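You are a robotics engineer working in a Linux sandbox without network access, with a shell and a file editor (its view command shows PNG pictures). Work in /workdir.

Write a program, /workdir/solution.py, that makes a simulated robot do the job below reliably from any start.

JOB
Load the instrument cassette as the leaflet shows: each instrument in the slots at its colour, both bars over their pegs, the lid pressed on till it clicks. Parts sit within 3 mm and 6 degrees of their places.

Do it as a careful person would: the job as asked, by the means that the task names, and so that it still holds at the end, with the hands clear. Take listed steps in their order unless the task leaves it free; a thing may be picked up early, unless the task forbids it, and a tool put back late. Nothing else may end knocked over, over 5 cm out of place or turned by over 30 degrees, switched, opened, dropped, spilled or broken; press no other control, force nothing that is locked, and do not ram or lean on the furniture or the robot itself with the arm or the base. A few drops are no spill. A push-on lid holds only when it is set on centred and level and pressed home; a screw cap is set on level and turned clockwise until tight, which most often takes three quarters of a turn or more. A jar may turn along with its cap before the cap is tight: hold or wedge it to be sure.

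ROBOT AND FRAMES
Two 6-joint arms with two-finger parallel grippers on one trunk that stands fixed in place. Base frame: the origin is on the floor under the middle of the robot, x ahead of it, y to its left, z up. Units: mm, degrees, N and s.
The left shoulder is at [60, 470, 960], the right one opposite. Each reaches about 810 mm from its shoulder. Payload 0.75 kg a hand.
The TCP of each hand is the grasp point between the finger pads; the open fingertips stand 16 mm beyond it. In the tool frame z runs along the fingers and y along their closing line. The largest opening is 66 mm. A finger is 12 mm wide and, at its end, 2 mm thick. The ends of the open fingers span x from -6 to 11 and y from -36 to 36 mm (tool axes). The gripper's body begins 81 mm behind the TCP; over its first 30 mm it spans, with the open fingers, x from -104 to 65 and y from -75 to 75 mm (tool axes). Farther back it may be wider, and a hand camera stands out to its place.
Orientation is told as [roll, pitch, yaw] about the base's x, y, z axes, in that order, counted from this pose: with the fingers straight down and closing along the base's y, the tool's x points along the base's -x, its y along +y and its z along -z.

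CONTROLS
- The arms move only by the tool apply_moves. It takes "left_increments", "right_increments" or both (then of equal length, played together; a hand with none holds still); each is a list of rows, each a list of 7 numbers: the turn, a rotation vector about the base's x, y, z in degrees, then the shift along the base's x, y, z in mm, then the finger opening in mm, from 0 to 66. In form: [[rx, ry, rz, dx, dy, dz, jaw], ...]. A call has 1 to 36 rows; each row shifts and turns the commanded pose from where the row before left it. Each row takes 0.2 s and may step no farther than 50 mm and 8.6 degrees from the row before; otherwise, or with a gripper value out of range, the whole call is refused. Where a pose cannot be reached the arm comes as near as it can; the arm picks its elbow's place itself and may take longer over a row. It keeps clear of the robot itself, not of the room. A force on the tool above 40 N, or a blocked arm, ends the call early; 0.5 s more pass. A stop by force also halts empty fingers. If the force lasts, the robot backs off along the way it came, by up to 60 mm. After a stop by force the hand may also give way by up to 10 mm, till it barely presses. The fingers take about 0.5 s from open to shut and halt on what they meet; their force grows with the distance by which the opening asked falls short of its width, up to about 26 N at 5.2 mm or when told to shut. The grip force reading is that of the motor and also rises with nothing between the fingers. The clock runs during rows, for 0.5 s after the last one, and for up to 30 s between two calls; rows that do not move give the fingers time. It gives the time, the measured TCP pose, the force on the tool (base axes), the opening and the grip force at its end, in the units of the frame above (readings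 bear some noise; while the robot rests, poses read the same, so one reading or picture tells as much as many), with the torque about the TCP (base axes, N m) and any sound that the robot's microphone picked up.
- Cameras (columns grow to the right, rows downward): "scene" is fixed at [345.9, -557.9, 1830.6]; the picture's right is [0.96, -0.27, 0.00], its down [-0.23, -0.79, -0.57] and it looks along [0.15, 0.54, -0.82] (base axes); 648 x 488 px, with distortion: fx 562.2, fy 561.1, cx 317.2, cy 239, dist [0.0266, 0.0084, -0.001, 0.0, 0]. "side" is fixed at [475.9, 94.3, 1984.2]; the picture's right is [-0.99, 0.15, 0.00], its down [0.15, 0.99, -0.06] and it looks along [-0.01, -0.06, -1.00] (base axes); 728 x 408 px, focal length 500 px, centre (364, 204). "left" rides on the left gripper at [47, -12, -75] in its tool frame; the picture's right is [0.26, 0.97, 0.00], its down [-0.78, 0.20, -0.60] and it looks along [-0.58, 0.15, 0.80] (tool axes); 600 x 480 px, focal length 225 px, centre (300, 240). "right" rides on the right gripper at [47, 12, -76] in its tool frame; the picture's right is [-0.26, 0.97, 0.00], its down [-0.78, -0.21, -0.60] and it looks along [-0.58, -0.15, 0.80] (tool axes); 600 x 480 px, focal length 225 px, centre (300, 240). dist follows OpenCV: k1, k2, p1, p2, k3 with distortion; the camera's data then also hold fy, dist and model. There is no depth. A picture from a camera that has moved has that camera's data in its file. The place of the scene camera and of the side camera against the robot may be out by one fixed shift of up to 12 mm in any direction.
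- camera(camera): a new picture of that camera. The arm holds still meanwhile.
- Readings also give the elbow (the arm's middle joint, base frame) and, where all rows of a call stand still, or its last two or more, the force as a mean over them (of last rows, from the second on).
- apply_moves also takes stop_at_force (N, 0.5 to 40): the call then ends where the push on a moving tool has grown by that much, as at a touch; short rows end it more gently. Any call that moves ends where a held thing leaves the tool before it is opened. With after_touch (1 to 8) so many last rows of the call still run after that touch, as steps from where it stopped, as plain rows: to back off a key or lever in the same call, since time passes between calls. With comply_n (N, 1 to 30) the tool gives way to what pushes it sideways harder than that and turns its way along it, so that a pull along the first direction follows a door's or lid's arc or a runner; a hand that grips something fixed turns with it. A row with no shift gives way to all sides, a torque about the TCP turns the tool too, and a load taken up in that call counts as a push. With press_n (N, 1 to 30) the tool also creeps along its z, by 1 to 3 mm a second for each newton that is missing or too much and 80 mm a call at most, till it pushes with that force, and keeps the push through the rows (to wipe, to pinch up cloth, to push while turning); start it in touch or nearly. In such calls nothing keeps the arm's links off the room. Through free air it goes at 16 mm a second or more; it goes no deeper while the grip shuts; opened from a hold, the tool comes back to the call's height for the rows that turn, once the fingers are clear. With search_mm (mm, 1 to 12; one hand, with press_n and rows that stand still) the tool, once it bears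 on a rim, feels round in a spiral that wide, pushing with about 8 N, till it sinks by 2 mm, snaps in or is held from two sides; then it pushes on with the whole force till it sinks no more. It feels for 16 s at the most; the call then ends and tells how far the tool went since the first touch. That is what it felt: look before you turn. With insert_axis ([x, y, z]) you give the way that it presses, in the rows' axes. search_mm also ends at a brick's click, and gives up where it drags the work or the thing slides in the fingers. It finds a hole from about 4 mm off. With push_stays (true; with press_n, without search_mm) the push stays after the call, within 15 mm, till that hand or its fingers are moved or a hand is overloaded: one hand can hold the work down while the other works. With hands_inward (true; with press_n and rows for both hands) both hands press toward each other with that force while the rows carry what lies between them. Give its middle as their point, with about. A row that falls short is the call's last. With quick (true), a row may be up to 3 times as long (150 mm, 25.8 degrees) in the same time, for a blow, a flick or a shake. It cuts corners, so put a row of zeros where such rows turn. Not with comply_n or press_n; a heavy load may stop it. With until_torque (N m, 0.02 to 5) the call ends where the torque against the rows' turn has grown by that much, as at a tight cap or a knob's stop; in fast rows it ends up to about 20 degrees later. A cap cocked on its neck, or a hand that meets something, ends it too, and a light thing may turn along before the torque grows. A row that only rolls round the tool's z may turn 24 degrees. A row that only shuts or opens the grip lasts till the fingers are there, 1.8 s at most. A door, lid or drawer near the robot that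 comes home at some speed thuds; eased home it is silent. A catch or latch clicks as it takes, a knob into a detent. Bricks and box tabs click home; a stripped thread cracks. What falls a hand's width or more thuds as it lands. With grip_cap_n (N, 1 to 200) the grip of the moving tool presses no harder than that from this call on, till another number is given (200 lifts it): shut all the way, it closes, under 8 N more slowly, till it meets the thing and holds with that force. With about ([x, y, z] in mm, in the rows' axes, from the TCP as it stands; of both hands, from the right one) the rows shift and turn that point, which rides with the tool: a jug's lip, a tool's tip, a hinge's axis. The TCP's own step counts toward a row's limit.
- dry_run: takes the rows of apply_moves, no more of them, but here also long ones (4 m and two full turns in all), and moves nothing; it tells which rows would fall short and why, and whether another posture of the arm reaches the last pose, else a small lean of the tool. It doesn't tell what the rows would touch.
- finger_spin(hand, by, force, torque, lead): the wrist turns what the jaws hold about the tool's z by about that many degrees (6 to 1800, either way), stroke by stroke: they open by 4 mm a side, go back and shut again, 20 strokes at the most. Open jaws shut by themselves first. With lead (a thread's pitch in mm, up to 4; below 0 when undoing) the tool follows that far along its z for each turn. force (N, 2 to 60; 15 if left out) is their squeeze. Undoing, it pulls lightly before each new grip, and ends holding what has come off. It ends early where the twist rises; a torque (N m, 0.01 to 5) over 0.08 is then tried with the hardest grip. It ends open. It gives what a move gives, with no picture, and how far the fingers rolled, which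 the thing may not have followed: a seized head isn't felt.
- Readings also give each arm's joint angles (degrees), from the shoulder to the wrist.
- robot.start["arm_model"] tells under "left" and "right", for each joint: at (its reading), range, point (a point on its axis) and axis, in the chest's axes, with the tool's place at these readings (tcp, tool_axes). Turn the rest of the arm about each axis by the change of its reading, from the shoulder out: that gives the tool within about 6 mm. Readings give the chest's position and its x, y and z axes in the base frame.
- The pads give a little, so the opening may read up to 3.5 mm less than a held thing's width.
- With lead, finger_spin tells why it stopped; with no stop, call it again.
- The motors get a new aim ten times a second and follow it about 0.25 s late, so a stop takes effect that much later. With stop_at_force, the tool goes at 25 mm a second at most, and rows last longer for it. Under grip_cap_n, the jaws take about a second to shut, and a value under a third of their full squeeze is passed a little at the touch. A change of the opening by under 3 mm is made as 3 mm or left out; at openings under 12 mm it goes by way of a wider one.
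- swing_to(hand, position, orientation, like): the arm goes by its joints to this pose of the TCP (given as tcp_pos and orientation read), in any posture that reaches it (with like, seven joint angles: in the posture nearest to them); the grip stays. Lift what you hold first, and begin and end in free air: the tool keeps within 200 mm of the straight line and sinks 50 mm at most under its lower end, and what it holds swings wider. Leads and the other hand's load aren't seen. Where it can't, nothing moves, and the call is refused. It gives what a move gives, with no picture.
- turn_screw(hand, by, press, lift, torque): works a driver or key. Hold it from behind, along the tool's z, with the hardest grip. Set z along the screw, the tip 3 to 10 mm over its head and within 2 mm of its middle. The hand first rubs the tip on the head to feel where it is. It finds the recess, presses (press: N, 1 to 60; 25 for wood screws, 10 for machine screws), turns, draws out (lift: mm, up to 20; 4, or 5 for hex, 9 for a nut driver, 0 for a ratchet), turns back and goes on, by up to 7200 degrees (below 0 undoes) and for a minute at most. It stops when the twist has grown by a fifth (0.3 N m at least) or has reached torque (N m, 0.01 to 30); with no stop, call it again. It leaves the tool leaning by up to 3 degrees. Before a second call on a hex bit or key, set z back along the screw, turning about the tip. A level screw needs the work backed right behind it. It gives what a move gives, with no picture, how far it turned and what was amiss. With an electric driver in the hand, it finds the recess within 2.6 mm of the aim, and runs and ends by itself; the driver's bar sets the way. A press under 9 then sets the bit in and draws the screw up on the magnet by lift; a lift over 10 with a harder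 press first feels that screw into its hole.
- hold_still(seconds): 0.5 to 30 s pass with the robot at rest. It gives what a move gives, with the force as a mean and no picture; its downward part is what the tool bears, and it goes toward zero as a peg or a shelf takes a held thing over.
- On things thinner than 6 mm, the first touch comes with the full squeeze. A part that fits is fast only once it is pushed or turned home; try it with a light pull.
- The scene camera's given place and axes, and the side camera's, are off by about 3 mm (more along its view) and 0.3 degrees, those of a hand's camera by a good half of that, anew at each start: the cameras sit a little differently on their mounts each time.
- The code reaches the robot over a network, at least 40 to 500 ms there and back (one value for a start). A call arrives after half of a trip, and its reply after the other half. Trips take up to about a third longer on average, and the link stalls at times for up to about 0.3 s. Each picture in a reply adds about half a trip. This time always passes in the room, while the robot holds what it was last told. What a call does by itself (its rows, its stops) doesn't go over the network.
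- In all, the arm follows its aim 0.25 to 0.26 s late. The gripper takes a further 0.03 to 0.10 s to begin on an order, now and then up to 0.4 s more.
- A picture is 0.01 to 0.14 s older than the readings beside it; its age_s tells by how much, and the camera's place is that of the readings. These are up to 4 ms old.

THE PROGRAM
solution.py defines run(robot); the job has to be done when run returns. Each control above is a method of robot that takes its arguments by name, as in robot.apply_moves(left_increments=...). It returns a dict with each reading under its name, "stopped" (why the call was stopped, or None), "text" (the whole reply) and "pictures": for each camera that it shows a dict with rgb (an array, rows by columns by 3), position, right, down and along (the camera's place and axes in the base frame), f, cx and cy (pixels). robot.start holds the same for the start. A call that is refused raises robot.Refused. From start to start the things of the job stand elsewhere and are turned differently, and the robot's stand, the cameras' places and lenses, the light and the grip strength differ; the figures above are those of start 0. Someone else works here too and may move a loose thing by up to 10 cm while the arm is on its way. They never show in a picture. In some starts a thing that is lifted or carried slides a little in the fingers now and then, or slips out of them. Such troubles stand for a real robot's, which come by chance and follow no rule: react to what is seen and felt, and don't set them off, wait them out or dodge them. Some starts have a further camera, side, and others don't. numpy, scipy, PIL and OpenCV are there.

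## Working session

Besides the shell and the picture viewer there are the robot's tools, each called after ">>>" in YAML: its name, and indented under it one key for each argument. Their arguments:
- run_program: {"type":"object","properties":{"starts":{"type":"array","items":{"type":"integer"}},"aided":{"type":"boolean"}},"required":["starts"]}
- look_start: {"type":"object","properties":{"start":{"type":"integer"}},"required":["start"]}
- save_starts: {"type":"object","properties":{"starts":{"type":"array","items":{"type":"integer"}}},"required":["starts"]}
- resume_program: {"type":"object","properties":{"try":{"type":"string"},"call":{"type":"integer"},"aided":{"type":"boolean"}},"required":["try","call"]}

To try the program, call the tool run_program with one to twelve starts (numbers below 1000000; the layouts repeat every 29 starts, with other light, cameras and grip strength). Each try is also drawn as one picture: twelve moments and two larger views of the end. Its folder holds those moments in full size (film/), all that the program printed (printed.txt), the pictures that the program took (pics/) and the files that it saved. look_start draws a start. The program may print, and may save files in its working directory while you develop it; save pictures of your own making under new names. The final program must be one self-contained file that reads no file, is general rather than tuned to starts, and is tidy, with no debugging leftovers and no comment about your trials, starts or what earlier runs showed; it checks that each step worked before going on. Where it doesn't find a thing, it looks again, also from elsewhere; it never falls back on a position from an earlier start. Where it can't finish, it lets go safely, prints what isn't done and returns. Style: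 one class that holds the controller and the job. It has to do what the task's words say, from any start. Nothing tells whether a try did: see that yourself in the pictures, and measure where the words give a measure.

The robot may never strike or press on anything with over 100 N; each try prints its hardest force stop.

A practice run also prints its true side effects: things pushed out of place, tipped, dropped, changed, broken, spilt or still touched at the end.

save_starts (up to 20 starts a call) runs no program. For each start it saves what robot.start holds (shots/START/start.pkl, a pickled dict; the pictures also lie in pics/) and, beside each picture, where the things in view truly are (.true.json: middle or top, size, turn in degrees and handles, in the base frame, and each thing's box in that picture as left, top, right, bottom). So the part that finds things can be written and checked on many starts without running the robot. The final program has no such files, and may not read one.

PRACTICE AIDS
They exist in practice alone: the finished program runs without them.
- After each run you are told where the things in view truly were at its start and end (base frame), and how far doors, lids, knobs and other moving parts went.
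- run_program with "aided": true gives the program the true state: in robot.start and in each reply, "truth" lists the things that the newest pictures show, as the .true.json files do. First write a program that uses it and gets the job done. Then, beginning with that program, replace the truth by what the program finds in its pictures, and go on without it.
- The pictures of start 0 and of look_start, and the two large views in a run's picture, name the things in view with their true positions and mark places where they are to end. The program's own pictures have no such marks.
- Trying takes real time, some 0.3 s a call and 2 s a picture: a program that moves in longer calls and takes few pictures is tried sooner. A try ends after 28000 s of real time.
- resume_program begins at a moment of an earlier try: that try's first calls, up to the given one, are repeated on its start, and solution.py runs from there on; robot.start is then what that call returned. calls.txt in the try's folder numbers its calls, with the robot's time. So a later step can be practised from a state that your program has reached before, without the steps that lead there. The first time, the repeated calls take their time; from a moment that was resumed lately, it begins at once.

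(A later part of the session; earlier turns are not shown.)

```bash
cd /workdir && ls && wc -l src/* && cat t3.py && cat mk.sh
```

```text
c1.py
c2.py
c3.py
c4.py
c5.py
c6.py
c7.py
core.py
dev.py
e1.py
e10.py
e2.py
e3.py
e4.py
e5.py
e6.py
e7.py
e8.py
e9.py
ed.py
grid.py
harness.py
k1.py
k2.py
k3.py
kin.py
lay.py
m3.pkl
m3.py
mk.sh
mlog.py
mock.py
mont.py
off.py
old
p1.py
p2.py
p3.py
p4.py
p5.py
pics
runs
s1.py
s2.py
s3.py
s4.py
s5.py
s6.py
s7.py
shots
solution.py
src
src_v1
start0
t1.py
t2.py
t3.py
t4.py
t5.py
u1.py
u2.py
u3.py
u4.py
u5.py
u6.py
u7.py
v
  179 src/a_base.py
  221 src/b_motion.py
  236 src/c_vision.py
  152 src/d_parts.py
   89 src/debug.py
  185 src/e_plan.py
  293 src/f_job.py
   24 src/x_chaos.py
   27 src/x_data.py
   55 src/x_fric.py
    3 src/x_job.py
   19 src/x_low.py
   61 src/x_rep.py
   18 src/x_stair.py
 1562 total
import sys,os,json; os.chdir('/workdir/v'); sys.path.insert(0,'/workdir')
from solution import *
import solution,mock,glob
solution.print=lambda *a,**k:(Dbg.out.append('[%s]'%a[0]) if ':' in str(a[0]) or not isinstance(a[0],str) else None)
REST=dict(zip([c+' instrument' for c in 'green purple blue orange yellow red'.split()],[shift(0,126+31*j,11.5) for j in range(6)]))
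REST.update({'first bar':shift(145,193,7.5)@turn(z=-90),'second bar':shift(145,-7,7.5)@turn(z=-90)})
def spot(s,v,p,near,r,rises=0):
    if p.pose is None: p.pose=REST[p.name]
    return True
def set_jaw(s,a,o,rest=4,**k):
    CassetteLoader.set_jaw(s,a,o if o else s.w,rest,**k)
pl=Dbg.plan
def plan(s,p):
    r=pl(s,p); s.w=r[1].width-1; g=r[1]; y=g.tool[:3,1]; z=g.tool[:3,2]
    s.out.append('%s:%s l%.0f r%.0f s%.0f o%.0f j%.0f%s'%(p.name[:3],r[0].name[0],np.degrees(np.arccos(-z[2])),np.degrees(np.arcsin(y[2])),wrapped(heading(y),90),carry(g.tool,PAD)[0]*np.sign(z[0] if abs(z[0])>abs(z[1]) else 1),g.jaw,'' if length((r[2]-p.home)[:2,3])<1 else ' STAGE%s'%p6(r[2])[[1,5]])); return r
for n in map(int,sys.argv[1:]):
    TT={t['name']:t for f in glob.glob(f'../shots/{n}/pics/000_*.true.json') for t in json.load(open(f))['things']}; T=TT.get('instrument cassette',dict(centre=[548,113],yaw=-89)); W=shift(*T['centre'][:2],913.5)@turn(z=T['yaw']+90)
    l=TT['cassette lid']; REST['lid']=inverse(W)@shift(*l['centre'][:2],913.5+14.5)@turn(z=l['yaw'])
    Dbg.find_tags=lambda s,v:(W,'orange purple yellow green red blue'.split()); Dbg.sight_floor=lambda s,a,v:a.sightings.append(0) or True; Dbg.dump=lambda s:print(n,' | '.join(x for x in s.out if 'l30 r0 s0 o0' not in x.replace('-0','0')))
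    Dbg.spot=spot; Dbg.misplacement=CassetteLoader.misplacement; Dbg.spot_in_hand=lambda *a:True; Dbg.set_jaw=set_jaw; Dbg.plan=plan; Dbg.out=[]; Dbg.checkpoint=lambda s:0; Dbg.press=lambda s,a:setattr(s,'clicked',True) or True; Dbg.say=Dbg.log; Dbg.new_view=lambda *a:SimpleNamespace(pose=0)
    try: run(mock.Mock(n))
    except Exception as e: traceback.print_exc(limit=-4)
#!/bin/bash
cd /workdir; cat src/[a-f]_*.py > core.py; cat core.py src/debug.py src/x_$1.py > solution.py; python3 -c "import solution"
```

```bash
cd /workdir && cat src/a_base.py src/b_motion.py
```

```text
"""Load the instrument cassette: six instruments, two retaining bars, then the lid.

All poses are 4 x 4 matrices in the cassette's frame (origin in the middle of its floor, x away
from the robot, z up; mm and degrees). The perforation of the floor serves as a calibration
target: each hand picture that shows it refines that arm's joint offsets and camera mount.
"""
from itertools import product
from types import SimpleNamespace

import cv2
import numpy as np
from scipy.optimize import least_squares
from scipy.spatial import cKDTree
from scipy.spatial.transform import Rotation

# The arms: moving joints, how far each sags and sticks (degrees) at a middling reach, and how stiff
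# it is (N mm per square degree).
JOINTS = [0, 1, 3, 4, 5, 6]
SAG = np.array([0.0, 1.1, 0.6, 0.0, 0.15, 0.0])
SLACK = np.array([0.2, 0.65, 0.42, 0.18, 0.14, 0.28])
STIFFNESS = np.array([60.0, 60.0, 42.0, 15.0, 14.0, 8.0])
STRAIGHTEST = 35.5
FINGERS_DOWN = np.diag([-1.0, 1.0, -1.0, 1.0])

# The hand in the tool's frame: a finger as two convex pieces (y counted from its pad), and the body.
BLADE = np.array([(-1, 0, 16.5), (8.5, 0, 16.5), (-1, 2.5, 16.5), (8.5, 2.5, 16.5),
                  (-20, 7.5, -55), (20.5, 5, -40), (-20, 25, -55), (21, 23, -38)])
KNUCKLE = np.array([(x, y, z) for y in (6, 26) for x, z in
                    [(20, -39), (25, -43), (27, -50), (25, -57), (20, -72), (-20, -72), (-21, -57)]])
BODY = [((-104, -22, -135), (-60, 22, -96)), ((-20, -75, -105), (20, 75, -81)),
        ((-60, -35, -200), (45, 35, -90)), ((35, -25, -100), (65, 25, -63))]
PAD = np.array([3.7, 0.0, 11.0])

# The cassette.
HUES = dict(green=135, red=0, blue=220, orange=22, purple=275, yellow=47, teal=183)
INSTRUMENTS = ["green", "red", "blue", "orange", "purple", "yellow"]
HOLE_PITCH = 9.5
FLOOR_HOLES = np.array([(i - 8.5, j - 8.5, 0) for i in range(18) for j in range(18)]) * HOLE_PITCH + (-0.75, 1.25, 0)
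LID_HOLES = FLOOR_HOLES[(np.abs(FLOOR_HOLES[:, 0] - 4) > 33) | (np.abs(FLOOR_HOLES[:, 1]) > 48)]
SLOT_PITCH, SLOT_Z, BAR_Z, LID_Z = 25.0, 12.5, 23.5, 36.0
RIM = np.array([93.0, 95.0, 32.5])
COMB_X, COMB_TOP, PEG_Y, PEG_TOP = 34.0, 17.0, 79.0, 27.5
BOARD = -5.5
TAB_DEPTH = 12.0
LOOKOUTS = [(10, 215), (70, 0), (10, -210), (90, 290), (-60, 300), (-60, 40), (170, 150), (150, -150), (-60, -260)]

# The parts, each with its x along its length: half sizes of what is gripped (of the lid, the handle).
HALF = dict(instrument=np.array([55, 5.5, 5.5]), bar=np.array([88, 7, 5.0]), lid=np.array([25, 7.5, 8.0]))
SPAN = dict(instrument=COMB_X, bar=PEG_Y, lid=90.0)
SUPPORTS = dict(instrument=(COMB_X, 3.0), bar=(54.5, -5.0))
TIP_DEPTHS = dict(instrument=(8.0, 4.5), bar=(6.0, 4.0), lid=(4.0,))
HOVER = dict(instrument=12.0, bar=12.5, lid=16.0)
DROP = dict(instrument=1.0, bar=2.0, lid=1.0)
AIM = dict(instrument=0.8, bar=0.55, lid=0.7)
NUDGES = dict(instrument=(0, 0, 0), bar=(0, 0, 0, 1.5, -1.5, 0, 3, -3, 0), lid=(0, 0, 0, 0))
ENTERED = dict(instrument=5.0, bar=3.0, lid=3.5)
GRIP_OFFSETS = dict(instrument=(0, -12, 12, -30, 30), bar=(20, 0, -25, -38, 45, -50, -66, -78), lid=(0,))


def unit(v):
    v = np.asarray(v, float)
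    return v / np.linalg.norm(v, axis=-1, keepdims=True)


def length(v):
    return float(np.linalg.norm(v))


def turn(x=0.0, y=0.0, z=0.0):
    """Pose that turns by a rotation vector."""
    T = np.eye(4)
    T[:3, :3] = cv2.Rodrigues(np.radians([float(x), float(y), float(z)]))[0]
    return T


def shift(x=0.0, y=0.0, z=0.0):
    T = np.eye(4)
    T[:3, 3] = x, y, z
    return T


def frame(axes, origin):
    """Pose from three nearly orthogonal axes and an origin."""
    u, _, v = np.linalg.svd(np.array(axes, float).T)
    T = shift(*origin)
    T[:3, :3] = u @ v
    return T


def inverse(T):
    return np.linalg.inv(T)


def carry(T, points):
    return np.asarray(points, float) @ T[:3, :3].T + T[:3, 3]


def nudged(T, step):
    """The pose shifted by step[:3] and turned about its own origin by step[3:], in outer axes."""
    out = turn(*step[3:]) @ T
    out[:3, 3] = T[:3, 3] + step[:3]
    return out


def gap(goal, start):
    """The step that nudges start onto goal."""
    R = goal[:3, :3] @ start[:3, :3].T
    v = np.array([R[2, 1] - R[1, 2], R[0, 2] - R[2, 0], R[1, 0] - R[0, 1]]) / 2
    sine, cosine = length(v), (np.trace(R) - 1) / 2
    if cosine < -0.99:
        v = Rotation.from_matrix(R).as_rotvec()
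    elif sine > 1e-9:
        v *= np.arctan2(sine, cosine) / sine
    return np.concatenate([goal[:3, 3] - start[:3, 3], np.degrees(v)])


def heading(v):
    return float(np.degrees(np.arctan2(v[1], v[0])))


def wrapped(angle, period=360.0):
    return (angle + period / 2) % period - period / 2


def block(low, high):
    """The eight corners of a box."""
    return np.array([(x, y, z) for z in (low[2], high[2]) for y in (low[1], high[1]) for x in (low[0], high[0])], float)


def filled(corners, counts):
    """A lattice of points through a solid with eight corners, with so many points along x, y and z."""
    x, y, z = (np.linspace((1, 0), (0, 1), count) for count in counts)
    return np.einsum("ak,bj,ci,kjid->abcd", z, y, x, np.reshape(corners, (2, 2, 2, 3))).reshape(-1, 3)


def best_of(fits):
    """Of the fits (score first) that aren't None, the one that scores highest."""
    return max(filter(None, fits), key=lambda fit: fit[0], default=None)


def project(view, points):
    p = carry(inverse(view.pose), points)
    return p[..., :2] / np.maximum(p[..., 2:], 1.0) * view.focal + view.centre


def on_level(view, pixels, z):
    """Where the rays through the pixels meet the level z."""
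    d = (np.asarray(pixels, float) - view.centre) / view.focal
    d = np.concatenate([d, np.ones(d.shape[:-1] + (1,))], -1) @ view.pose[:3, :3].T
    return view.pose[:3, 3] + d * (z - view.pose[2, 3]) / np.minimum(d[..., 2:], -1e-3)


def sample(image, pixels):
    """Values of an image at a 2-D array of pixel positions; zero outside."""
    pixels = np.asarray(pixels, np.float32)
    return cv2.remap(image, pixels[..., 0], pixels[..., 1], cv2.INTER_LINEAR)


# The top of the lid's plate, seen from the middle of its handle.
PLATE = shift(z=-HALF["lid"][2]) @ turn(z=90)


class CassetteLoader:
    """Controller for both arms and the job of loading the cassette."""

    def __init__(self, robot):
        self.robot = robot
        self.reply = robot.start
        self.left, self.right = self.new_arm("left"), self.new_arm("right")
        self.arms = {"left": self.left, "right": self.right}
        self.cassette = np.eye(4)
        self.slots = {}
        self.supports = []
        self.searches = 0
        self.clicked = False
        self.parts = [self.new_part(colour + " instrument", "instrument", colour) for colour in INSTRUMENTS]
        self.parts += [self.new_part("first bar", "bar", "teal"), self.new_part("second bar", "bar", "teal"),
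                       self.new_part("lid", "lid", "teal")]
        self.body = np.vstack([filled(block(low, high), np.subtract(high, low) // 11 + 2) for low, high in BODY])

    # ---------------------------------------------------------------- kinematics

    def new_arm(self, name):
        start = self.robot.start
        model, picture = start["arm_model"][name], start["pictures"][name]
        chest = frame(start["chest axes"], start["chest position"])
        camera = frame([picture[k] for k in ("right", "down", "along")], picture["position"])
        arm = SimpleNamespace(
            name=name, zero=np.array(model["at"])[JOINTS], limits=np.array(model["range"])[JOINTS],
            points=carry(chest, model["point"])[JOINTS],
            axes=unit(np.array(model["axis"])[JOINTS]) @ chest[:3, :3].T,
            home=chest @ frame(model["tool_axes"], model["tcp"]),
            given_mount=inverse(self.read_pose(name)) @ camera,
            base=np.eye(4), offsets=np.zeros(6), sightings=[], jaw=66.0, load=None, held=None,
            head=0.0 if name == "left" else 75.0, parked=False,
            aim=None, side=np.zeros(6), bias=np.zeros(6))
        arm.mount = arm.given_mount
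        self.read_joints(arm)
        return arm

    def read_pose(self, name):
        T = shift(*self.reply[name + "_tcp_pos"])
        T[:3, :3] = Rotation.from_euler("xyz", self.reply[name + "_orientation"], degrees=True).as_matrix()
        return T @ FINGERS_DOWN

    def read_joints(self, arm):
        """Joint angles from the coarse joint readings and the finer pose reading together."""
        q = np.array(self.reply[arm.name + "_joint angles"])[JOINTS]
        T, jacobian = self.chain(arm, q)
        weights = np.array([1, 1, 1, 3, 3, 3.0])
        system = np.vstack([jacobian * weights[:, None], 3 * np.eye(6)])
        misfit = np.concatenate([gap(self.read_pose(arm.name), T) * weights, np.zeros(6)])
        arm.q = q + np.linalg.lstsq(system, misfit, rcond=None)[0]
        arm.width = self.reply[arm.name + "_grip_width"]

    def accept(self, reply):
        self.reply = reply
        for arm in self.arms.values():
            self.read_joints(arm)
            if arm.load is self.parts[-1] and any(word in str(reply.get("heard")) for word in ("snap", "click")):
                self.clicked = True

    @staticmethod
    def chain(arm, q):
        """Tool pose in the robot's frame at these joint angles, and its Jacobian."""
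        T, axes, points = np.eye(4), np.empty((6, 3)), np.empty((6, 3))
        for i in range(6):
            axes[i], points[i] = T[:3, :3] @ arm.axes[i], T[:3, :3] @ arm.points[i] + T[:3, 3]
            link = turn(*arm.axes[i] * (q[i] - arm.zero[i]))
            link[:3, 3] = arm.points[i] - link[:3, :3] @ arm.points[i]
            T = T @ link
        T = T @ arm.home
        return T, np.vstack([np.radians(np.cross(axes, T[:3, 3] - points)).T, axes.T])

    def tool(self, arm):
        """Where the tool truly is."""
        return arm.base @ self.chain(arm, arm.q + arm.offsets)[0]

    def solve(self, arm, goal, seed=None, spare=0.0):
        """Joint readings at which the tool truly is at the goal, or None if out of reach."""
        goal = inverse(arm.base) @ goal
        wrist = carry(goal, carry(inverse(arm.home), arm.points[4])) - arm.points[1]
        if length(wrist) > 597 - spare:
            return None
        if seed is None:
            swung = wrapped(heading(wrist) - heading(arm.points[4] - arm.points[1]))
            q = np.array([arm.zero[0] + swung * arm.axes[0, 2], 20, 70, 0, 70, 0])
            T, jacobian = self.chain(arm, q)
            q[5] = gap(goal, T)[3:] @ jacobian[3:, 5]
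        else:
            q = seed + arm.offsets
        for _ in range(40):
            T, jacobian = self.chain(arm, q)
            error = gap(goal, T)
            if np.abs(error).max() < 0.005:
                q = q - arm.offsets
                if seed is None:
                    q[5] = wrapped(q[5])
                margin = 2 + spare
                inside = np.all(q > arm.limits[:, 0] + margin) and np.all(q < arm.limits[:, 1] - margin)
                return q if inside and q[2] > STRAIGHTEST + spare and q[4] > 8 + spare else None
            step = np.linalg.solve(jacobian.T @ jacobian + 1e-4 * np.eye(6), jacobian.T @ error)
            q = q + step * min(1.0, 20 / np.abs(step).max())
        return None

    # ---------------------------------------------------------------- motion

    def lag(self, arm, q):
        """How far the joints rest from their aim, having last moved to arm.side."""
        load = np.ones(6)
        load[1] = length((self.chain(arm, q)[0][:3, 3] - arm.points[1])[:2]) / 550
        return (SAG - arm.side * SLACK) * load + arm.bias

    def send(self, arm, aims, rest=2, **options):
        """Play joint aims as rows of the robot's own increments."""
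        rows, T = [], self.chain(arm, arm.aim)[0]
        for aim in aims:
            previous, T = T, self.chain(arm, aim)[0]
            step = gap(T, previous)
            count = int(max(length(step[:3]) / 48, length(step[3:]) / 8.4)) + 1
            rows += [[*(step[3:] / count).tolist(), *(step[:3] / count).tolist(), arm.jaw]] * count
            arm.aim = aim
        rows += [[0.0] * 6 + [arm.jaw]] * rest
        for i in range(0, len(rows), 36):
            self.accept(self.robot.apply_moves(**{arm.name + "_increments": rows[i:i + 36]}, **options))
            if self.reply["stopped"]:
                arm.side, arm.bias = np.zeros(6), np.zeros(6)
                arm.aim = arm.q - self.lag(arm, arm.q)
                raise RuntimeError("the %s arm was stopped: %s" % (arm.name, self.reply["stopped"]))

    def follow(self, arm, path):
        """Move along joint readings, taking up the slack wherever a joint reverses."""
        aims, previous, extreme = [], arm.q, arm.q
        for q in path:
            travel = q - extreme
            reverses = (travel * arm.side <= 0) & (np.abs(travel) > 0.06)
            arm.side = np.where(reverses, np.sign(travel), arm.side)
            extreme = np.where(travel * arm.side > 0, q, extreme)
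            if not aims:
                aims.append(previous - self.lag(arm, previous))
            aims.append(q - self.lag(arm, q))
        self.send(arm, aims)
        arm.bias = arm.bias + arm.q - arm.aim - self.lag(arm, arm.q)

    def move(self, arm, *goals, stride=24.0):
        """Move the tool along straight lines through the goals, easing in and out."""
        path, start, q = [], self.tool(arm), arm.q
        for goal in goals:
            step, first, last = gap(goal, start), q, self.solve(arm, goal, q)
            if last is None:
                raise RuntimeError("a pose is out of the %s arm's reach" % arm.name)
            count = int(1.5 * max(length(step[:3]) / stride, length(step[3:]) / 5)) + 2
            for part in (1 - np.cos(np.pi * np.arange(1, count + 1) / count)) / 2:
                q = self.solve(arm, nudged(start, step * part), q)
                q = first + (last - first) * part if q is None else q
                path.append(q)
            start = goal
        self.follow(arm, path)

    def settle(self, arm, goal, points, across, height, tries=6):
        """Correct the pose until the points (tool frame) are that near to where the goal puts them.

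        Small errors are taken out by the wrist and the shoulder alone: the other joints stay stuck.
        """
        goal = inverse(arm.base) @ goal
        for attempt in range(tries + 1):
            T, jacobian = self.chain(arm, arm.q + arm.offsets)
            errors, whole = carry(goal, points) - carry(T, points), gap(goal, T)
            aside, rise = np.linalg.norm(errors[:, :2], axis=1).max(), errors[:, 2].mean()
            if aside < across and abs(rise) < height:
                return True
            if attempt == tries:
                return False
            if length(errors[:, :2].mean(0)) > 3.5 or length(whole[3:5]) > 3 or abs(rise) > 20:
                step = np.linalg.lstsq(jacobian, whole, rcond=None)[0]
            else:
                levers = carry(T, points) - T[:3, 3]
                rates = jacobian[:3] + np.radians(np.cross(jacobian[3:].T, levers[:, None])).transpose(0, 2, 1)
                system, wanted, joints = rates[:, :2].reshape(-1, 6), errors[:, :2].ravel(), [3, 4, 5]
                if abs(rise) > 0.8 * height:
                    system, wanted, joints = np.vstack([system, rates[:, 2].mean(0)]), np.append(wanted, rise), [1, 3, 4, 5]
                step = np.zeros(6)
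                step[joints] = np.linalg.lstsq(system[:, joints], wanted, rcond=None)[0]
            count = int(abs(rise) / 3) + 1
            self.follow(arm, [arm.q + step * (i + 1) / count for i in range(count)])

    def above(self, arm, goal, rise):
        """The pose from which the shoulder alone lowers the tool by so much onto the goal."""
        q = self.solve(arm, goal, arm.q)
        if q is None:
            raise RuntimeError("a pose is out of the %s arm's reach" % arm.name)
        q[1] += rise / self.chain(arm, q)[1][2, 1]
        return arm.base @ self.chain(arm, q + arm.offsets)[0]

    def lower(self, arm, goal, points):
        """Lower the points (tool frame) to the goal by the shoulder alone. Returns the height that is left."""
        def left():
            return np.mean(carry(self.tool(arm), points)[:, 2] - carry(goal, points)[:, 2])

        bias = arm.bias
        for _ in range(3):
            height = left()
            if height < 1.0:
                break
            step = np.eye(6)[1] * -height / self.chain(arm, arm.q)[1][2, 1]
            self.follow(arm, np.linspace(arm.q, arm.q + step, int(height / 2.5) + 2)[1:])
            if left() > max(height - 0.7, 2.5):
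                break
        arm.bias = bias
        return left()

    def press(self, arm):
        """Push straight down, harder and harder, then ease off. Tells whether there was a click."""
        rest, give = arm.aim, -self.chain(arm, arm.q)[1][2] / STIFFNESS
        for force in range(6, 60, 3):
            clicked = self.clicked
            self.send(arm, np.linspace(arm.aim, rest + give * force, 3)[1:])
            if clicked or length(self.reply[arm.name + "_wrist_force"]) > 34:
                break
        self.send(arm, np.linspace(arm.aim, rest, 7)[1:])
        return self.clicked

    def swing(self, arm, q):
        """Go by the joints to these readings. The first swing also tells where the robot is aiming."""
        if arm.aim is None:
            arm.side = np.sign(q - arm.q) * (np.abs(q - arm.q) > 2)
            arm.aim = q - self.lag(arm, q)
            T = self.chain(arm, arm.aim)[0] @ FINGERS_DOWN
            try:
                return self.accept(self.robot.swing_to(
                    hand=arm.name, position=T[:3, 3].tolist(), like=np.insert(arm.aim, 2, 0.0).tolist(),
                    orientation=Rotation.from_matrix(T[:3, :3]).as_euler("xyz", degrees=True).tolist()))
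            except self.robot.Refused:
                arm.side = np.zeros(6)
                arm.aim = arm.q - self.lag(arm, arm.q)
        self.follow(arm, np.linspace(arm.q, q, int(length((q - arm.q) * (2, 2, 2, 1, 1, 1)) / 7) + 2)[1:])

    def set_jaw(self, arm, opening, rest=4, **options):
        arm.jaw = float(opening)
        self.send(arm, [], rest=rest, **options)
```

```bash
cd /workdir && cat src/e_plan.py
```

```text
    # ---------------------------------------------------------------- looking around

    @staticmethod
    def posture(head, lean, roll=0.0):
        """Fingers leaning toward the heading with the camera on top, rolled about that heading."""
        return turn(z=head) @ turn(x=roll) @ turn(y=-lean) @ turn(z=180) @ FINGERS_DOWN

    def vantage(self, arm, point, distance, head, lean=28.0, row=215.0):
        """A reachable pose that shows the point in that row of the picture, as steeply as may be."""
        picture = self.robot.start["pictures"][arm.name]
        sight = unit([0.0, (row - picture["cy"]) / picture["f"], 1.0]) * distance
        outward = unit((point - carry(arm.base, arm.points[1]))[:2])
        for extra, turned in product(range(0, 60, 4), (0, 25, -25)):
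            goal = turn(outward[1] * extra, -outward[0] * extra) @ self.posture(head + turned, lean)
            goal[:3, 3] = point - carry(goal @ arm.mount, sight)
            if self.solve(arm, goal, spare=8) is not None:
                return goal
        return None

    def look(self, arm):
        """A picture from the hand, used first to keep the calibration and the cassette's pose up to date."""
        view, lid = self.snap(arm.name), self.parts[-1]
        lying = lid.pose is not None and self.other(arm).load is not lid
        covered = arm.load is lid or (lying and self.over_cassette(lid.pose))
        view.shows_floor = not covered and self.sight_floor(arm, view)
        return view

    def look_from_above(self, arm, point, distance, row):
        """Go over the point and look at it; None if the arm can't."""
        goal = self.vantage(arm, point, distance, arm.head, row=row)
        if goal is None:
            return None
        self.take_over(arm)
        self.travel(arm, goal, None if arm.load else 66)
        return self.look(arm)

    def park(self, arm):
        """Take the arm out of the way, ahead of its shoulder."""
        shoulder = arm.points[1]
        goal = arm.base @ shift(shoulder[0] + 290, 0.9 * shoulder[1], shoulder[2] + 170)
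        self.travel(arm, goal @ self.posture(-np.sign(shoulder[1]) * 90, 15))
        arm.parked = True

    def find_cassette(self):
        """Scan the table for the row of tags and make the cassette's frame the common one."""
        arm = self.left
        for x, y in [(470, 70), (400, 70), (560, 70), (470, 250), (470, -110)]:
            goal = self.vantage(arm, carry(arm.base, (x, y, arm.points[1][2] - 50)), 330, arm.head, row=130)
            if goal is None:
                continue
            self.travel(arm, goal)
            found = self.find_tags(self.snap(arm.name))
            if found is not None:
                for each in self.arms.values():
                    each.base = inverse(found[0]) @ each.base
                self.slots = {colour: (k - 2.5) * SLOT_PITCH for k, colour in enumerate(found[1])}
                return
        raise RuntimeError("the cassette wasn't found")

    def study_floor(self, arm):
        """Look at the cassette's floor from several sides to calibrate the arm."""
        for turned, lean, distance in [(0, 28, 270), (45, 28, 200), (20, 45, 170), (-20, 20, 170), (0, 25, 140)]:
            goal = self.vantage(arm, np.zeros(3), distance, arm.head + turned, lean)
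            if goal is not None:
                self.travel(arm, goal)
                self.look(arm)
        if len(arm.sightings) < 2:
            raise RuntimeError("the %s hand couldn't see the cassette's floor" % arm.name)

    def find_cassette_again(self, arm):
        """Look at the cassette's floor from above, and from farther off if it isn't there."""
        for distance, x, y in [(220, 0, 0), (300, -40, 0), (260, 0, 80), (260, 0, -80), (260, 80, 0), (260, -80, 0)]:
            view = self.look_from_above(arm, carry(self.cassette, (x, y, 0)), distance, row=130)
            if view is not None and view.shows_floor:
                return
        raise RuntimeError("the cassette's floor can't be seen")

    def survey(self, wanted):
        """Look round the board, nearest places first and then from closer by, until all wanted parts are seen."""
        places, rises = [carry(self.cassette, (x, y, 10)) for x, y in LOOKOUTS], (0,)
        if wanted[0].pose is not None:
            self.searches += 1
            last, rises = np.append(wanted[0].pose[:2, 3], places[0][2]), (0, -11, 13, 26)
            places.sort(key=lambda place: length(place - last))
            places.insert(0, last + carry(turn(z=110 * self.searches), (25, 0, 0)))
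        for (distance, row), place in product([(280, 165), (200, 120)], places):
            arm = self.left if carry(inverse(self.cassette), place)[1] > -140 else self.right
            view = self.look_from_above(arm, place, distance, row)
            if view is not None:
                wanted = [part for part in wanted
                          if not self.spot(view, part, shift(*place) @ self.bearing(part), 240, rises)]
            if not wanted:
                return
        raise RuntimeError("not found: " + ", ".join(part.name for part in wanted))

    def bearing(self, part):
        """The way that the part pointed when last seen, or else the way that it is to point."""
        return turn(z=heading((self.cassette @ part.home if part.pose is None else part.pose)[:, 0]))

    def other(self, arm):
        return self.right if arm is self.left else self.left

    def take_over(self, arm):
        """Leave the board to this arm."""
        if not self.other(arm).parked:
            self.park(self.other(arm))

    # ---------------------------------------------------------------- keeping clear

    def hand_points(self, *jaws):
        """Points of the blades at these openings, and of the rest of the hand at the first of them."""
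        blades = np.vstack([filled(BLADE, (3, 4, 24)) + (0, jaw / 2, 0) for jaw in jaws])
        knuckle = KNUCKLE + (0, jaws[0] / 2, 0)
        return np.vstack([blades, blades * (1, -1, 1)]), np.vstack([knuckle, knuckle * (1, -1, 1), self.body])

    def obstacles(self, skipped):
        """Boxes (pose, half sizes) that stand on the board, but for what is gripped of the skipped part."""
        boxes = [(shift(), RIM * (1, 1, 0))]
        for side in (1, -1):
            boxes += [(shift(x=side * (RIM[0] - 1.5)), (1.5, RIM[1], RIM[2])),
                      (shift(y=side * (RIM[1] - 1.5)), (RIM[0], 1.5, RIM[2])),
                      (shift(x=side * COMB_X), (4, PEG_Y + 4, COMB_TOP)),
                      (shift(side * COMB_X, PEG_Y), (2.5, 2.5, PEG_TOP + 2)),
                      (shift(side * COMB_X, -PEG_Y), (2.5, 2.5, PEG_TOP + 2))]
        boxes = [(self.cassette @ pose, half) for pose, half in boxes] + self.supports
        for part in self.parts:
            if part.pose is not None and part is not skipped:
                boxes.append((part.pose, part.half))
                if part.kind == "lid":
                    boxes.append((part.pose @ PLATE, RIM * (1, 1, 0)))
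        return boxes

    def clearance(self, tool, jaws, part, pose):
        """How far the hand is above everything at these openings, when at the part that lies at this pose."""
        fingers, body = (carry(tool, points) for points in self.hand_points(*jaws))
        ground = min(BOARD, carry(pose, part.hull)[:, 2].min())
        points = np.vstack([fingers, body - (0, 0, 5)])
        margins = np.repeat([1.5, 7.0], [len(fingers), len(body)])[:, None]
        least = points[:, 2].min() - ground
        for box, half in self.obstacles(part) + [(pose @ PLATE, RIM * (1, 1, 0))] * (part.kind == "lid"):
            local = carry(inverse(box), points)
            over = np.all(np.abs(local[:, :2]) < margins + half[:2], 1)
            if over.any():
                least = min(least, local[over, 2].min() - half[2])
        return least

    def raised(self, arm, tool, margin=14.0):
        """The pose lifted until hand and load are above everything."""
        points = list(self.hand_points(arm.jaw))
        if arm.load is not None:
            points.append(carry(arm.held, arm.load.hull))
            if arm.load.kind == "lid":
                points.append(carry(arm.held @ PLATE, block(-RIM * (1, 1, 0) - (0, 0, TAB_DEPTH), RIM * (1, 1, 0))))
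        top = max(box[2, 3] + half[2] for box, half in self.obstacles(arm.load))
        return self.lifted(arm, tool, max(0.0, top + margin - carry(tool, np.vstack(points))[:, 2].min()))

    def lifted(self, arm, tool, rise):
        """The pose so much higher, and drawn in toward the shoulder if the arm's reach needs it."""
        tool = shift(z=rise) @ tool
        inward = unit(carry(arm.base, arm.points[1])[:2] - tool[:2, 3])
        for step in range(0, 150, 2):
            if self.solve(arm, shift(*inward * step) @ tool, spare=1) is not None:
                return shift(*inward * step) @ tool
        return tool

    def travel(self, arm, goal, jaw=None):
        """Rise clear of everything, set the fingers and go to the goal; by the joints if the way is long."""
        arm.parked = False
        clear = self.raised(arm, self.tool(arm))
        if arm.aim is not None and clear[2, 3] > self.tool(arm)[2, 3] + 2:
            self.move(arm, clear)
        arm.jaw = float(jaw or arm.jaw)
        goal = self.raised(arm, goal)
        q = self.solve(arm, goal)
        if q is None:
            raise RuntimeError("a pose is out of the %s arm's reach" % arm.name)
        if arm.aim is None:
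            self.swing(arm, q)
            return
        if np.abs(q - arm.q).max() > (150 if arm.load else 70):
            self.move(arm, self.raised(arm, self.tool(arm), 70), stride=36)
            high = self.solve(arm, self.raised(arm, goal, 70), q)
            self.swing(arm, q if high is None else high)
        self.move(arm, goal, stride=36)
```

```bash
cd /workdir && cat src/f_job.py
```

```text
    # ---------------------------------------------------------------- choosing a grip

    @staticmethod
    def squared(part, held, across):
        """The part's pose in the hand once the fingers have closed on it along its axis across."""
        if part.kind == "instrument":
            square = np.cross(held[:3, 0], unit(held[:3, 0] * (1, 0, 1)))
        else:
            square = np.cross(held[:3, across], (0, np.sign(held[1, across]), 0))
        square *= np.degrees(np.arcsin(length(square))) / max(length(square), 1e-9)
        held = shift(*PAD) @ turn(*square) @ shift(*-PAD) @ held
        held[1, 3] = 0.0
        return held

    def new_grip(self, part, side, offset, lean, roll, skew, depth):
        """The tool in the part's frame, and the part in the hand."""
        tool = turn(z=side) @ shift(offset) @ self.posture(skew, lean, roll) @ shift(*-PAD)
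        tool = shift(z=-depth - carry(tool, BLADE[:2])[:, 2].min()) @ tool
        across = 0 if side % 180 else 1
        return SimpleNamespace(tool=tool, held=self.squared(part, inverse(tool), across), across=across, offset=offset,
                               width=2 * part.half[across], jaw=None, extra=0.15 * (abs(roll) + abs(skew)))

    def reaches(self, arm, tool):
        """Joint readings for the pose if the arm can come down to it from above, or None."""
        q = self.solve(arm, shift(z=20) @ tool, spare=3)
        return None if q is None else self.solve(arm, tool, q, spare=3)

    def goals(self, arm, part):
        """Where to put the part, each with a cost: its place, or else a stop from which to take it anew."""
        home = self.cassette @ part.home
        if part.kind == "instrument":
            return [(abs(roll), home @ turn(x=roll)) for roll in (0, 10, -10, 20, -20)]
        goals = [(0, home), (0, home @ turn(z=180))]
        if part.kind == "bar":
            goals += [(25, self.cassette @ turn(z=corner) @ shift(60, 0, RIM[2] + part.half[2]) @ turn(z=angle))
                      for corner in (45, 135, 225, 315) for angle in (90, -90)]
        elif arm is self.right:
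            outward = heading(home[:3, 3] - carry(arm.base, arm.points[1]))
            for short, angle in product((15, 35, 55, 70), outward + np.add.outer((0, 90, 180, 270), (15, -15)).ravel()):
                turns = wrapped(angle - heading(part.pose[:, 0])), wrapped(angle - heading(home[:, 0]), 180)
                goals.append((10 + short / 8 + abs(turns[0]) / 30 + abs(turns[1]) / 10,
                              shift(*home[:3, 3] + carry(turn(z=outward), (-short, 0, 5))) @ turn(z=angle)))
        return [(cost, goal) for cost, goal in goals if cost == 0 or length((goal - part.pose)[:3, 3]) > 40]

    def plan(self, part):
        """The arm, grip and goal that cost least of those within reach and clear of everything, if any."""
        options = []
        for arm in self.arms.values():
            outward = part.pose[:3, 3] - carry(arm.base, arm.points[1])
            if length(outward) > 850:
                continue
            for side, offset, lean, roll, skew, depth in product(
                    (0, 180, 90, 270) if part.kind == "lid" else (0, 180), GRIP_OFFSETS[part.kind],
                    (30, 22, 36, 41, 45, 12), (0, -6, 6, -13, 13, -20, 20), (0, -8, 8, -16, 16, -24, 24),
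                    TIP_DEPTHS[part.kind]):
                facing = np.cos(np.radians(side + heading(part.pose[:, 0]) - heading(outward)))
                cost = (6 * (arm is self.right) + (side % 180 != 0) * (12 + 4 * abs(skew)) + 40 * (facing < -0.2)
                        + 0.25 * abs(offset - GRIP_OFFSETS[part.kind][0]) + 0.3 * abs(lean - 30)
                        + (roll ** 2 + skew ** 2) / 25 + 0.2 * abs(roll) + 0.4 * abs(skew) - 4 * depth
                        + 6 * part.missed.count((arm.name, offset)))
                options.append((cost, arm, (side, offset, lean, roll, skew, depth)))
        best = np.inf, (None, None, None)
        for cost, arm, option in sorted(options, key=lambda option: option[0]):
            if cost >= best[0]:
                break
            grip = self.new_grip(part, *option)
            tool = part.pose @ grip.tool
            first = self.reaches(arm, tool)
            if first is None:
                continue
            jaws = (min(grip.width + grip.extra + slack, 66.0) for slack in (12, 8, 5))
            grip.jaw = next((jaw for jaw in jaws
                             if self.clearance(tool, (jaw, grip.width), part, part.pose) > 0.5), None)
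            for more, goal in self.goals(arm, part) if grip.jaw else ():
                tool = shift(z=DROP[part.kind]) @ goal @ inverse(grip.held)
                last = self.reaches(arm, tool) if cost + more < best[0] else None
                if (last is not None and abs(last[5] - first[5]) < 150
                        and self.clearance(tool, (grip.width + 4,), part, goal) > 0.5):
                    best = cost + more, (arm, grip, inverse(self.cassette) @ goal)
        return best[1]

    # ---------------------------------------------------------------- handling

    def still_there(self, arm, part, within):
        """Look at the part again. False if it isn't where the grip was planned."""
        before = part.pose
        if not self.spot(self.look(arm), part, before, 30):
            self.survey([part])
            return False
        step = gap(part.pose, before)
        return length(step[:2]) < within and abs(step[2]) < 2 * within and length(step[3:]) < 6

    def pick(self, arm, part, grip):
        """Take the part and lift it. False if it turned out to lie elsewhere."""
        self.take_over(arm)
        self.travel(arm, part.pose @ grip.tool, min(grip.jaw + 8, 66))
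        if not self.still_there(arm, part, 6):
            return False
        rise = part.half[2] + TIP_DEPTHS[part.kind][0] + 4
        self.move(arm, self.above(arm, part.pose @ grip.tool, rise))
        if not self.still_there(arm, part, 3):
            return False
        self.set_jaw(arm, grip.jaw, rest=1)
        points = PAD + np.outer((20, -20), inverse(grip.tool)[:3, 0])
        self.settle(arm, self.above(arm, part.pose @ grip.tool, rise), points, 1.0, 3.0)
        if self.lower(arm, part.pose @ grip.tool, points) < 4:
            self.settle(arm, part.pose @ grip.tool, points, 1.5, 6.0, tries=2)
            self.set_jaw(arm, 0)
        if arm.jaw or not grip.width - 4.5 < arm.width < 1.1 * grip.width + grip.extra:
            part.missed.append((arm.name, grip.offset))
            raise RuntimeError("the fingers didn't get hold of it")
        arm.load, arm.held = part, self.squared(part, inverse(self.tool(arm)) @ part.pose, grip.across)
        self.move(arm, self.lifted(arm, self.tool(arm), 14), stride=8)
        return True

    def check_load(self, arm):
        """See how the load sits in the hand; tells whether the cassette was seen too."""
        view = self.look(arm)
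        if arm.width < 5 or not self.spot_in_hand(arm, view):
            raise RuntimeError("it isn't in the hand as it should be")
        return view.shows_floor

    def insert(self, arm, goal):
        """Lower the load to the goal (in the cassette's frame); where it lands on something, try again."""
        part, kind = arm.load, arm.load.kind
        closing = kind == "lid" and length((goal - part.home)[:3, 3]) < 1

        def target(rise=0.0, along=0.0):
            return self.cassette @ shift(z=rise) @ goal @ shift(along) @ inverse(arm.held)

        self.travel(arm, target())
        if not self.check_load(arm) and kind != "lid":
            self.find_cassette_again(arm)
            self.travel(arm, target())
        self.move(arm, self.raised(arm, target(), 8))
        for attempt, along in enumerate(NUDGES[kind]):
            if closing and attempt == 2:
                self.find_cassette_again(self.other(arm))
                self.take_over(arm)
                self.travel(arm, target())
            self.move(arm, self.above(arm, target(0, along), HOVER[kind] + 2))
            self.check_load(arm)
            ends = carry(arm.held, [(SPAN[kind], 0, 0), (-SPAN[kind], 0, 0)])
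            self.settle(arm, self.above(arm, target(0, along), HOVER[kind]), ends, AIM[kind], 2.5, tries=12)
            if self.lower(arm, target(DROP[kind], along), ends) < ENTERED[kind] + min(attempt, 3) / 2:
                if kind == "instrument":
                    self.settle(arm, target(DROP[kind]), ends, 1.1, 5.0, tries=3)
                if not closing or self.press(arm):
                    return

    def let_go(self, arm):
        """Open the fingers just enough, and rise."""
        if arm.load is not None:
            arm.load.pose, arm.load = self.tool(arm) @ arm.held, None
        self.set_jaw(arm, min(max(arm.width + 7, arm.jaw), 66))
        clear = self.above(arm, self.tool(arm), 15)
        self.move(arm, clear, self.raised(arm, clear), stride=14)

    def make_room(self, part):
        """Push the cassette a little away from a part that has come to lie against its wall."""
        arm, spot = self.left, carry(inverse(self.cassette), part.pose[:3, 3])
        if not 0 < np.max(np.abs(spot[:2]) - RIM[:2]) < 20 or spot[2] > 12:
            raise RuntimeError("there is no way to grip it")
        wall = self.cassette @ turn(z=90 * round(heading(spot) / 90))
        tip = self.posture(-45, 25) @ shift(*-BLADE[:2].mean(0))
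        start, end = (shift(*carry(wall, (x, 0, RIM[2] - 9))) @ tip for x in (RIM[0] + 18, RIM[0] - 18))
        self.take_over(arm)
        self.travel(arm, start, 3)
        self.move(arm, start, end, start, stride=8)
        self.survey([part])

    def set_back(self, arm):
        """Lower the load to where it lay, or as near to that as the arm reaches."""
        goal = self.lifted(arm, arm.load.pose @ inverse(arm.held), 15)
        self.take_over(arm)
        self.travel(arm, goal)
        self.move(arm, goal)
        self.lower(arm, shift(z=-14) @ goal, [PAD])

    def recover(self):
        """Free the hands after a mishap."""
        for arm in self.arms.values():
            if arm.aim is None or (arm.parked and arm.load is None):
                continue
            self.send(arm, [], rest=3)
            try:
                if arm.load is not None and arm.width > 5 and not self.clicked:
                    self.set_back(arm)
            finally:
                self.let_go(arm)

    # ---------------------------------------------------------------- the job

    def misplacement(self, part):
        """Sideways distance, height and turn of the part from its place."""
        pose = inverse(self.cassette) @ part.pose
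        step = pose[:3, 3] - part.home[:3, 3]
        return length(step[:2]), step[2], abs(wrapped(heading(pose[:, 0]) - heading(part.home[:, 0]), 180))

    def judge(self, part):
        """Note whether the part lies in its place."""
        aside, height, turned = self.misplacement(part)
        if part.kind == "lid":
            part.done = self.clicked and aside < 6 and height < 3
        else:
            part.done = aside < 2.2 and -4 < height < 2.5 and turned < 3

    def inspect(self, arm, parts):
        """Look at the parts from above and judge them."""
        middle = np.mean([part.pose[:3, 3] for part in parts], 0)
        view = self.look_from_above(arm, middle, 190, row=125) or self.look(arm)
        for part in parts:
            part.done = False
            if not self.spot(view, part, part.pose, 30):
                self.survey([part])
            self.judge(part)

    def load(self, part):
        """Bring the part to its place, and again if a look shows that it didn't get there."""
        upset = False
        for _ in range(10):
            try:
                if upset:
                    self.recover()
                    self.survey([part])
                    self.judge(part)
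                    upset = False
                if part.done or self.clicked:
                    return
                arm, grip, goal = self.plan(part)
                if arm is None:
                    self.make_room(part)
                elif self.pick(arm, part, grip):
                    self.insert(arm, goal)
                    self.let_go(arm)
                    self.inspect(arm, [part])
            except (RuntimeError, self.robot.Refused) as trouble:
                print("%s: %s" % (part.name, trouble))
                upset = True
        if not part.done:
            raise RuntimeError("giving up on the " + part.name)

    def prepare(self):
        """Find the cassette, calibrate both arms on it and find all parts."""
        self.park(self.right)
        self.find_cassette()
        for part in self.parts[:6]:
            part.home = shift(0, self.slots[part.colour], SLOT_Z)
        for part, side in zip(self.parts[6:8], (1, -1)):
            part.home = shift(side * COMB_X, 0, BAR_Z) @ turn(z=-90)
        self.parts[-1].home = shift(z=LID_Z) @ inverse(PLATE)
        for arm in (self.right, self.left):
            self.take_over(arm)
            self.study_floor(arm)
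        self.survey(self.parts)
        for part in self.parts[:-1]:
            x, top = SUPPORTS[part.kind]
            self.supports += [(part.pose @ shift(side * x), (4, 16.5, top)) for side in (1, -1)]

    def load_layer(self, parts):
        """Load the parts, and see that they all lie right before anything goes on top of them."""
        for _ in range(3):
            for part in parts:
                if not part.done:
                    self.load(part)
            self.inspect(self.left, parts)
            if all(part.done for part in parts):
                return
        raise RuntimeError("some parts couldn't be put in their places")

    def withdraw(self):
        """Let go of everything and take both arms out of the way."""
        for _ in range(3):
            try:
                self.recover()
                self.take_over(self.left)
                self.take_over(self.right)
                return
            except (RuntimeError, self.robot.Refused) as trouble:
                print(trouble)

    def run(self):
        try:
            self.prepare()
            self.load_layer(self.parts[:6])
            self.load_layer(self.parts[6:8])
            self.load(self.parts[8])
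        except (RuntimeError, self.robot.Refused) as trouble:
            print(trouble)
        self.withdraw()
        undone = [part.name for part in self.parts if not part.done]
        print("Not in place: " + ", ".join(undone) if undone else "The cassette is loaded and closed.")
```

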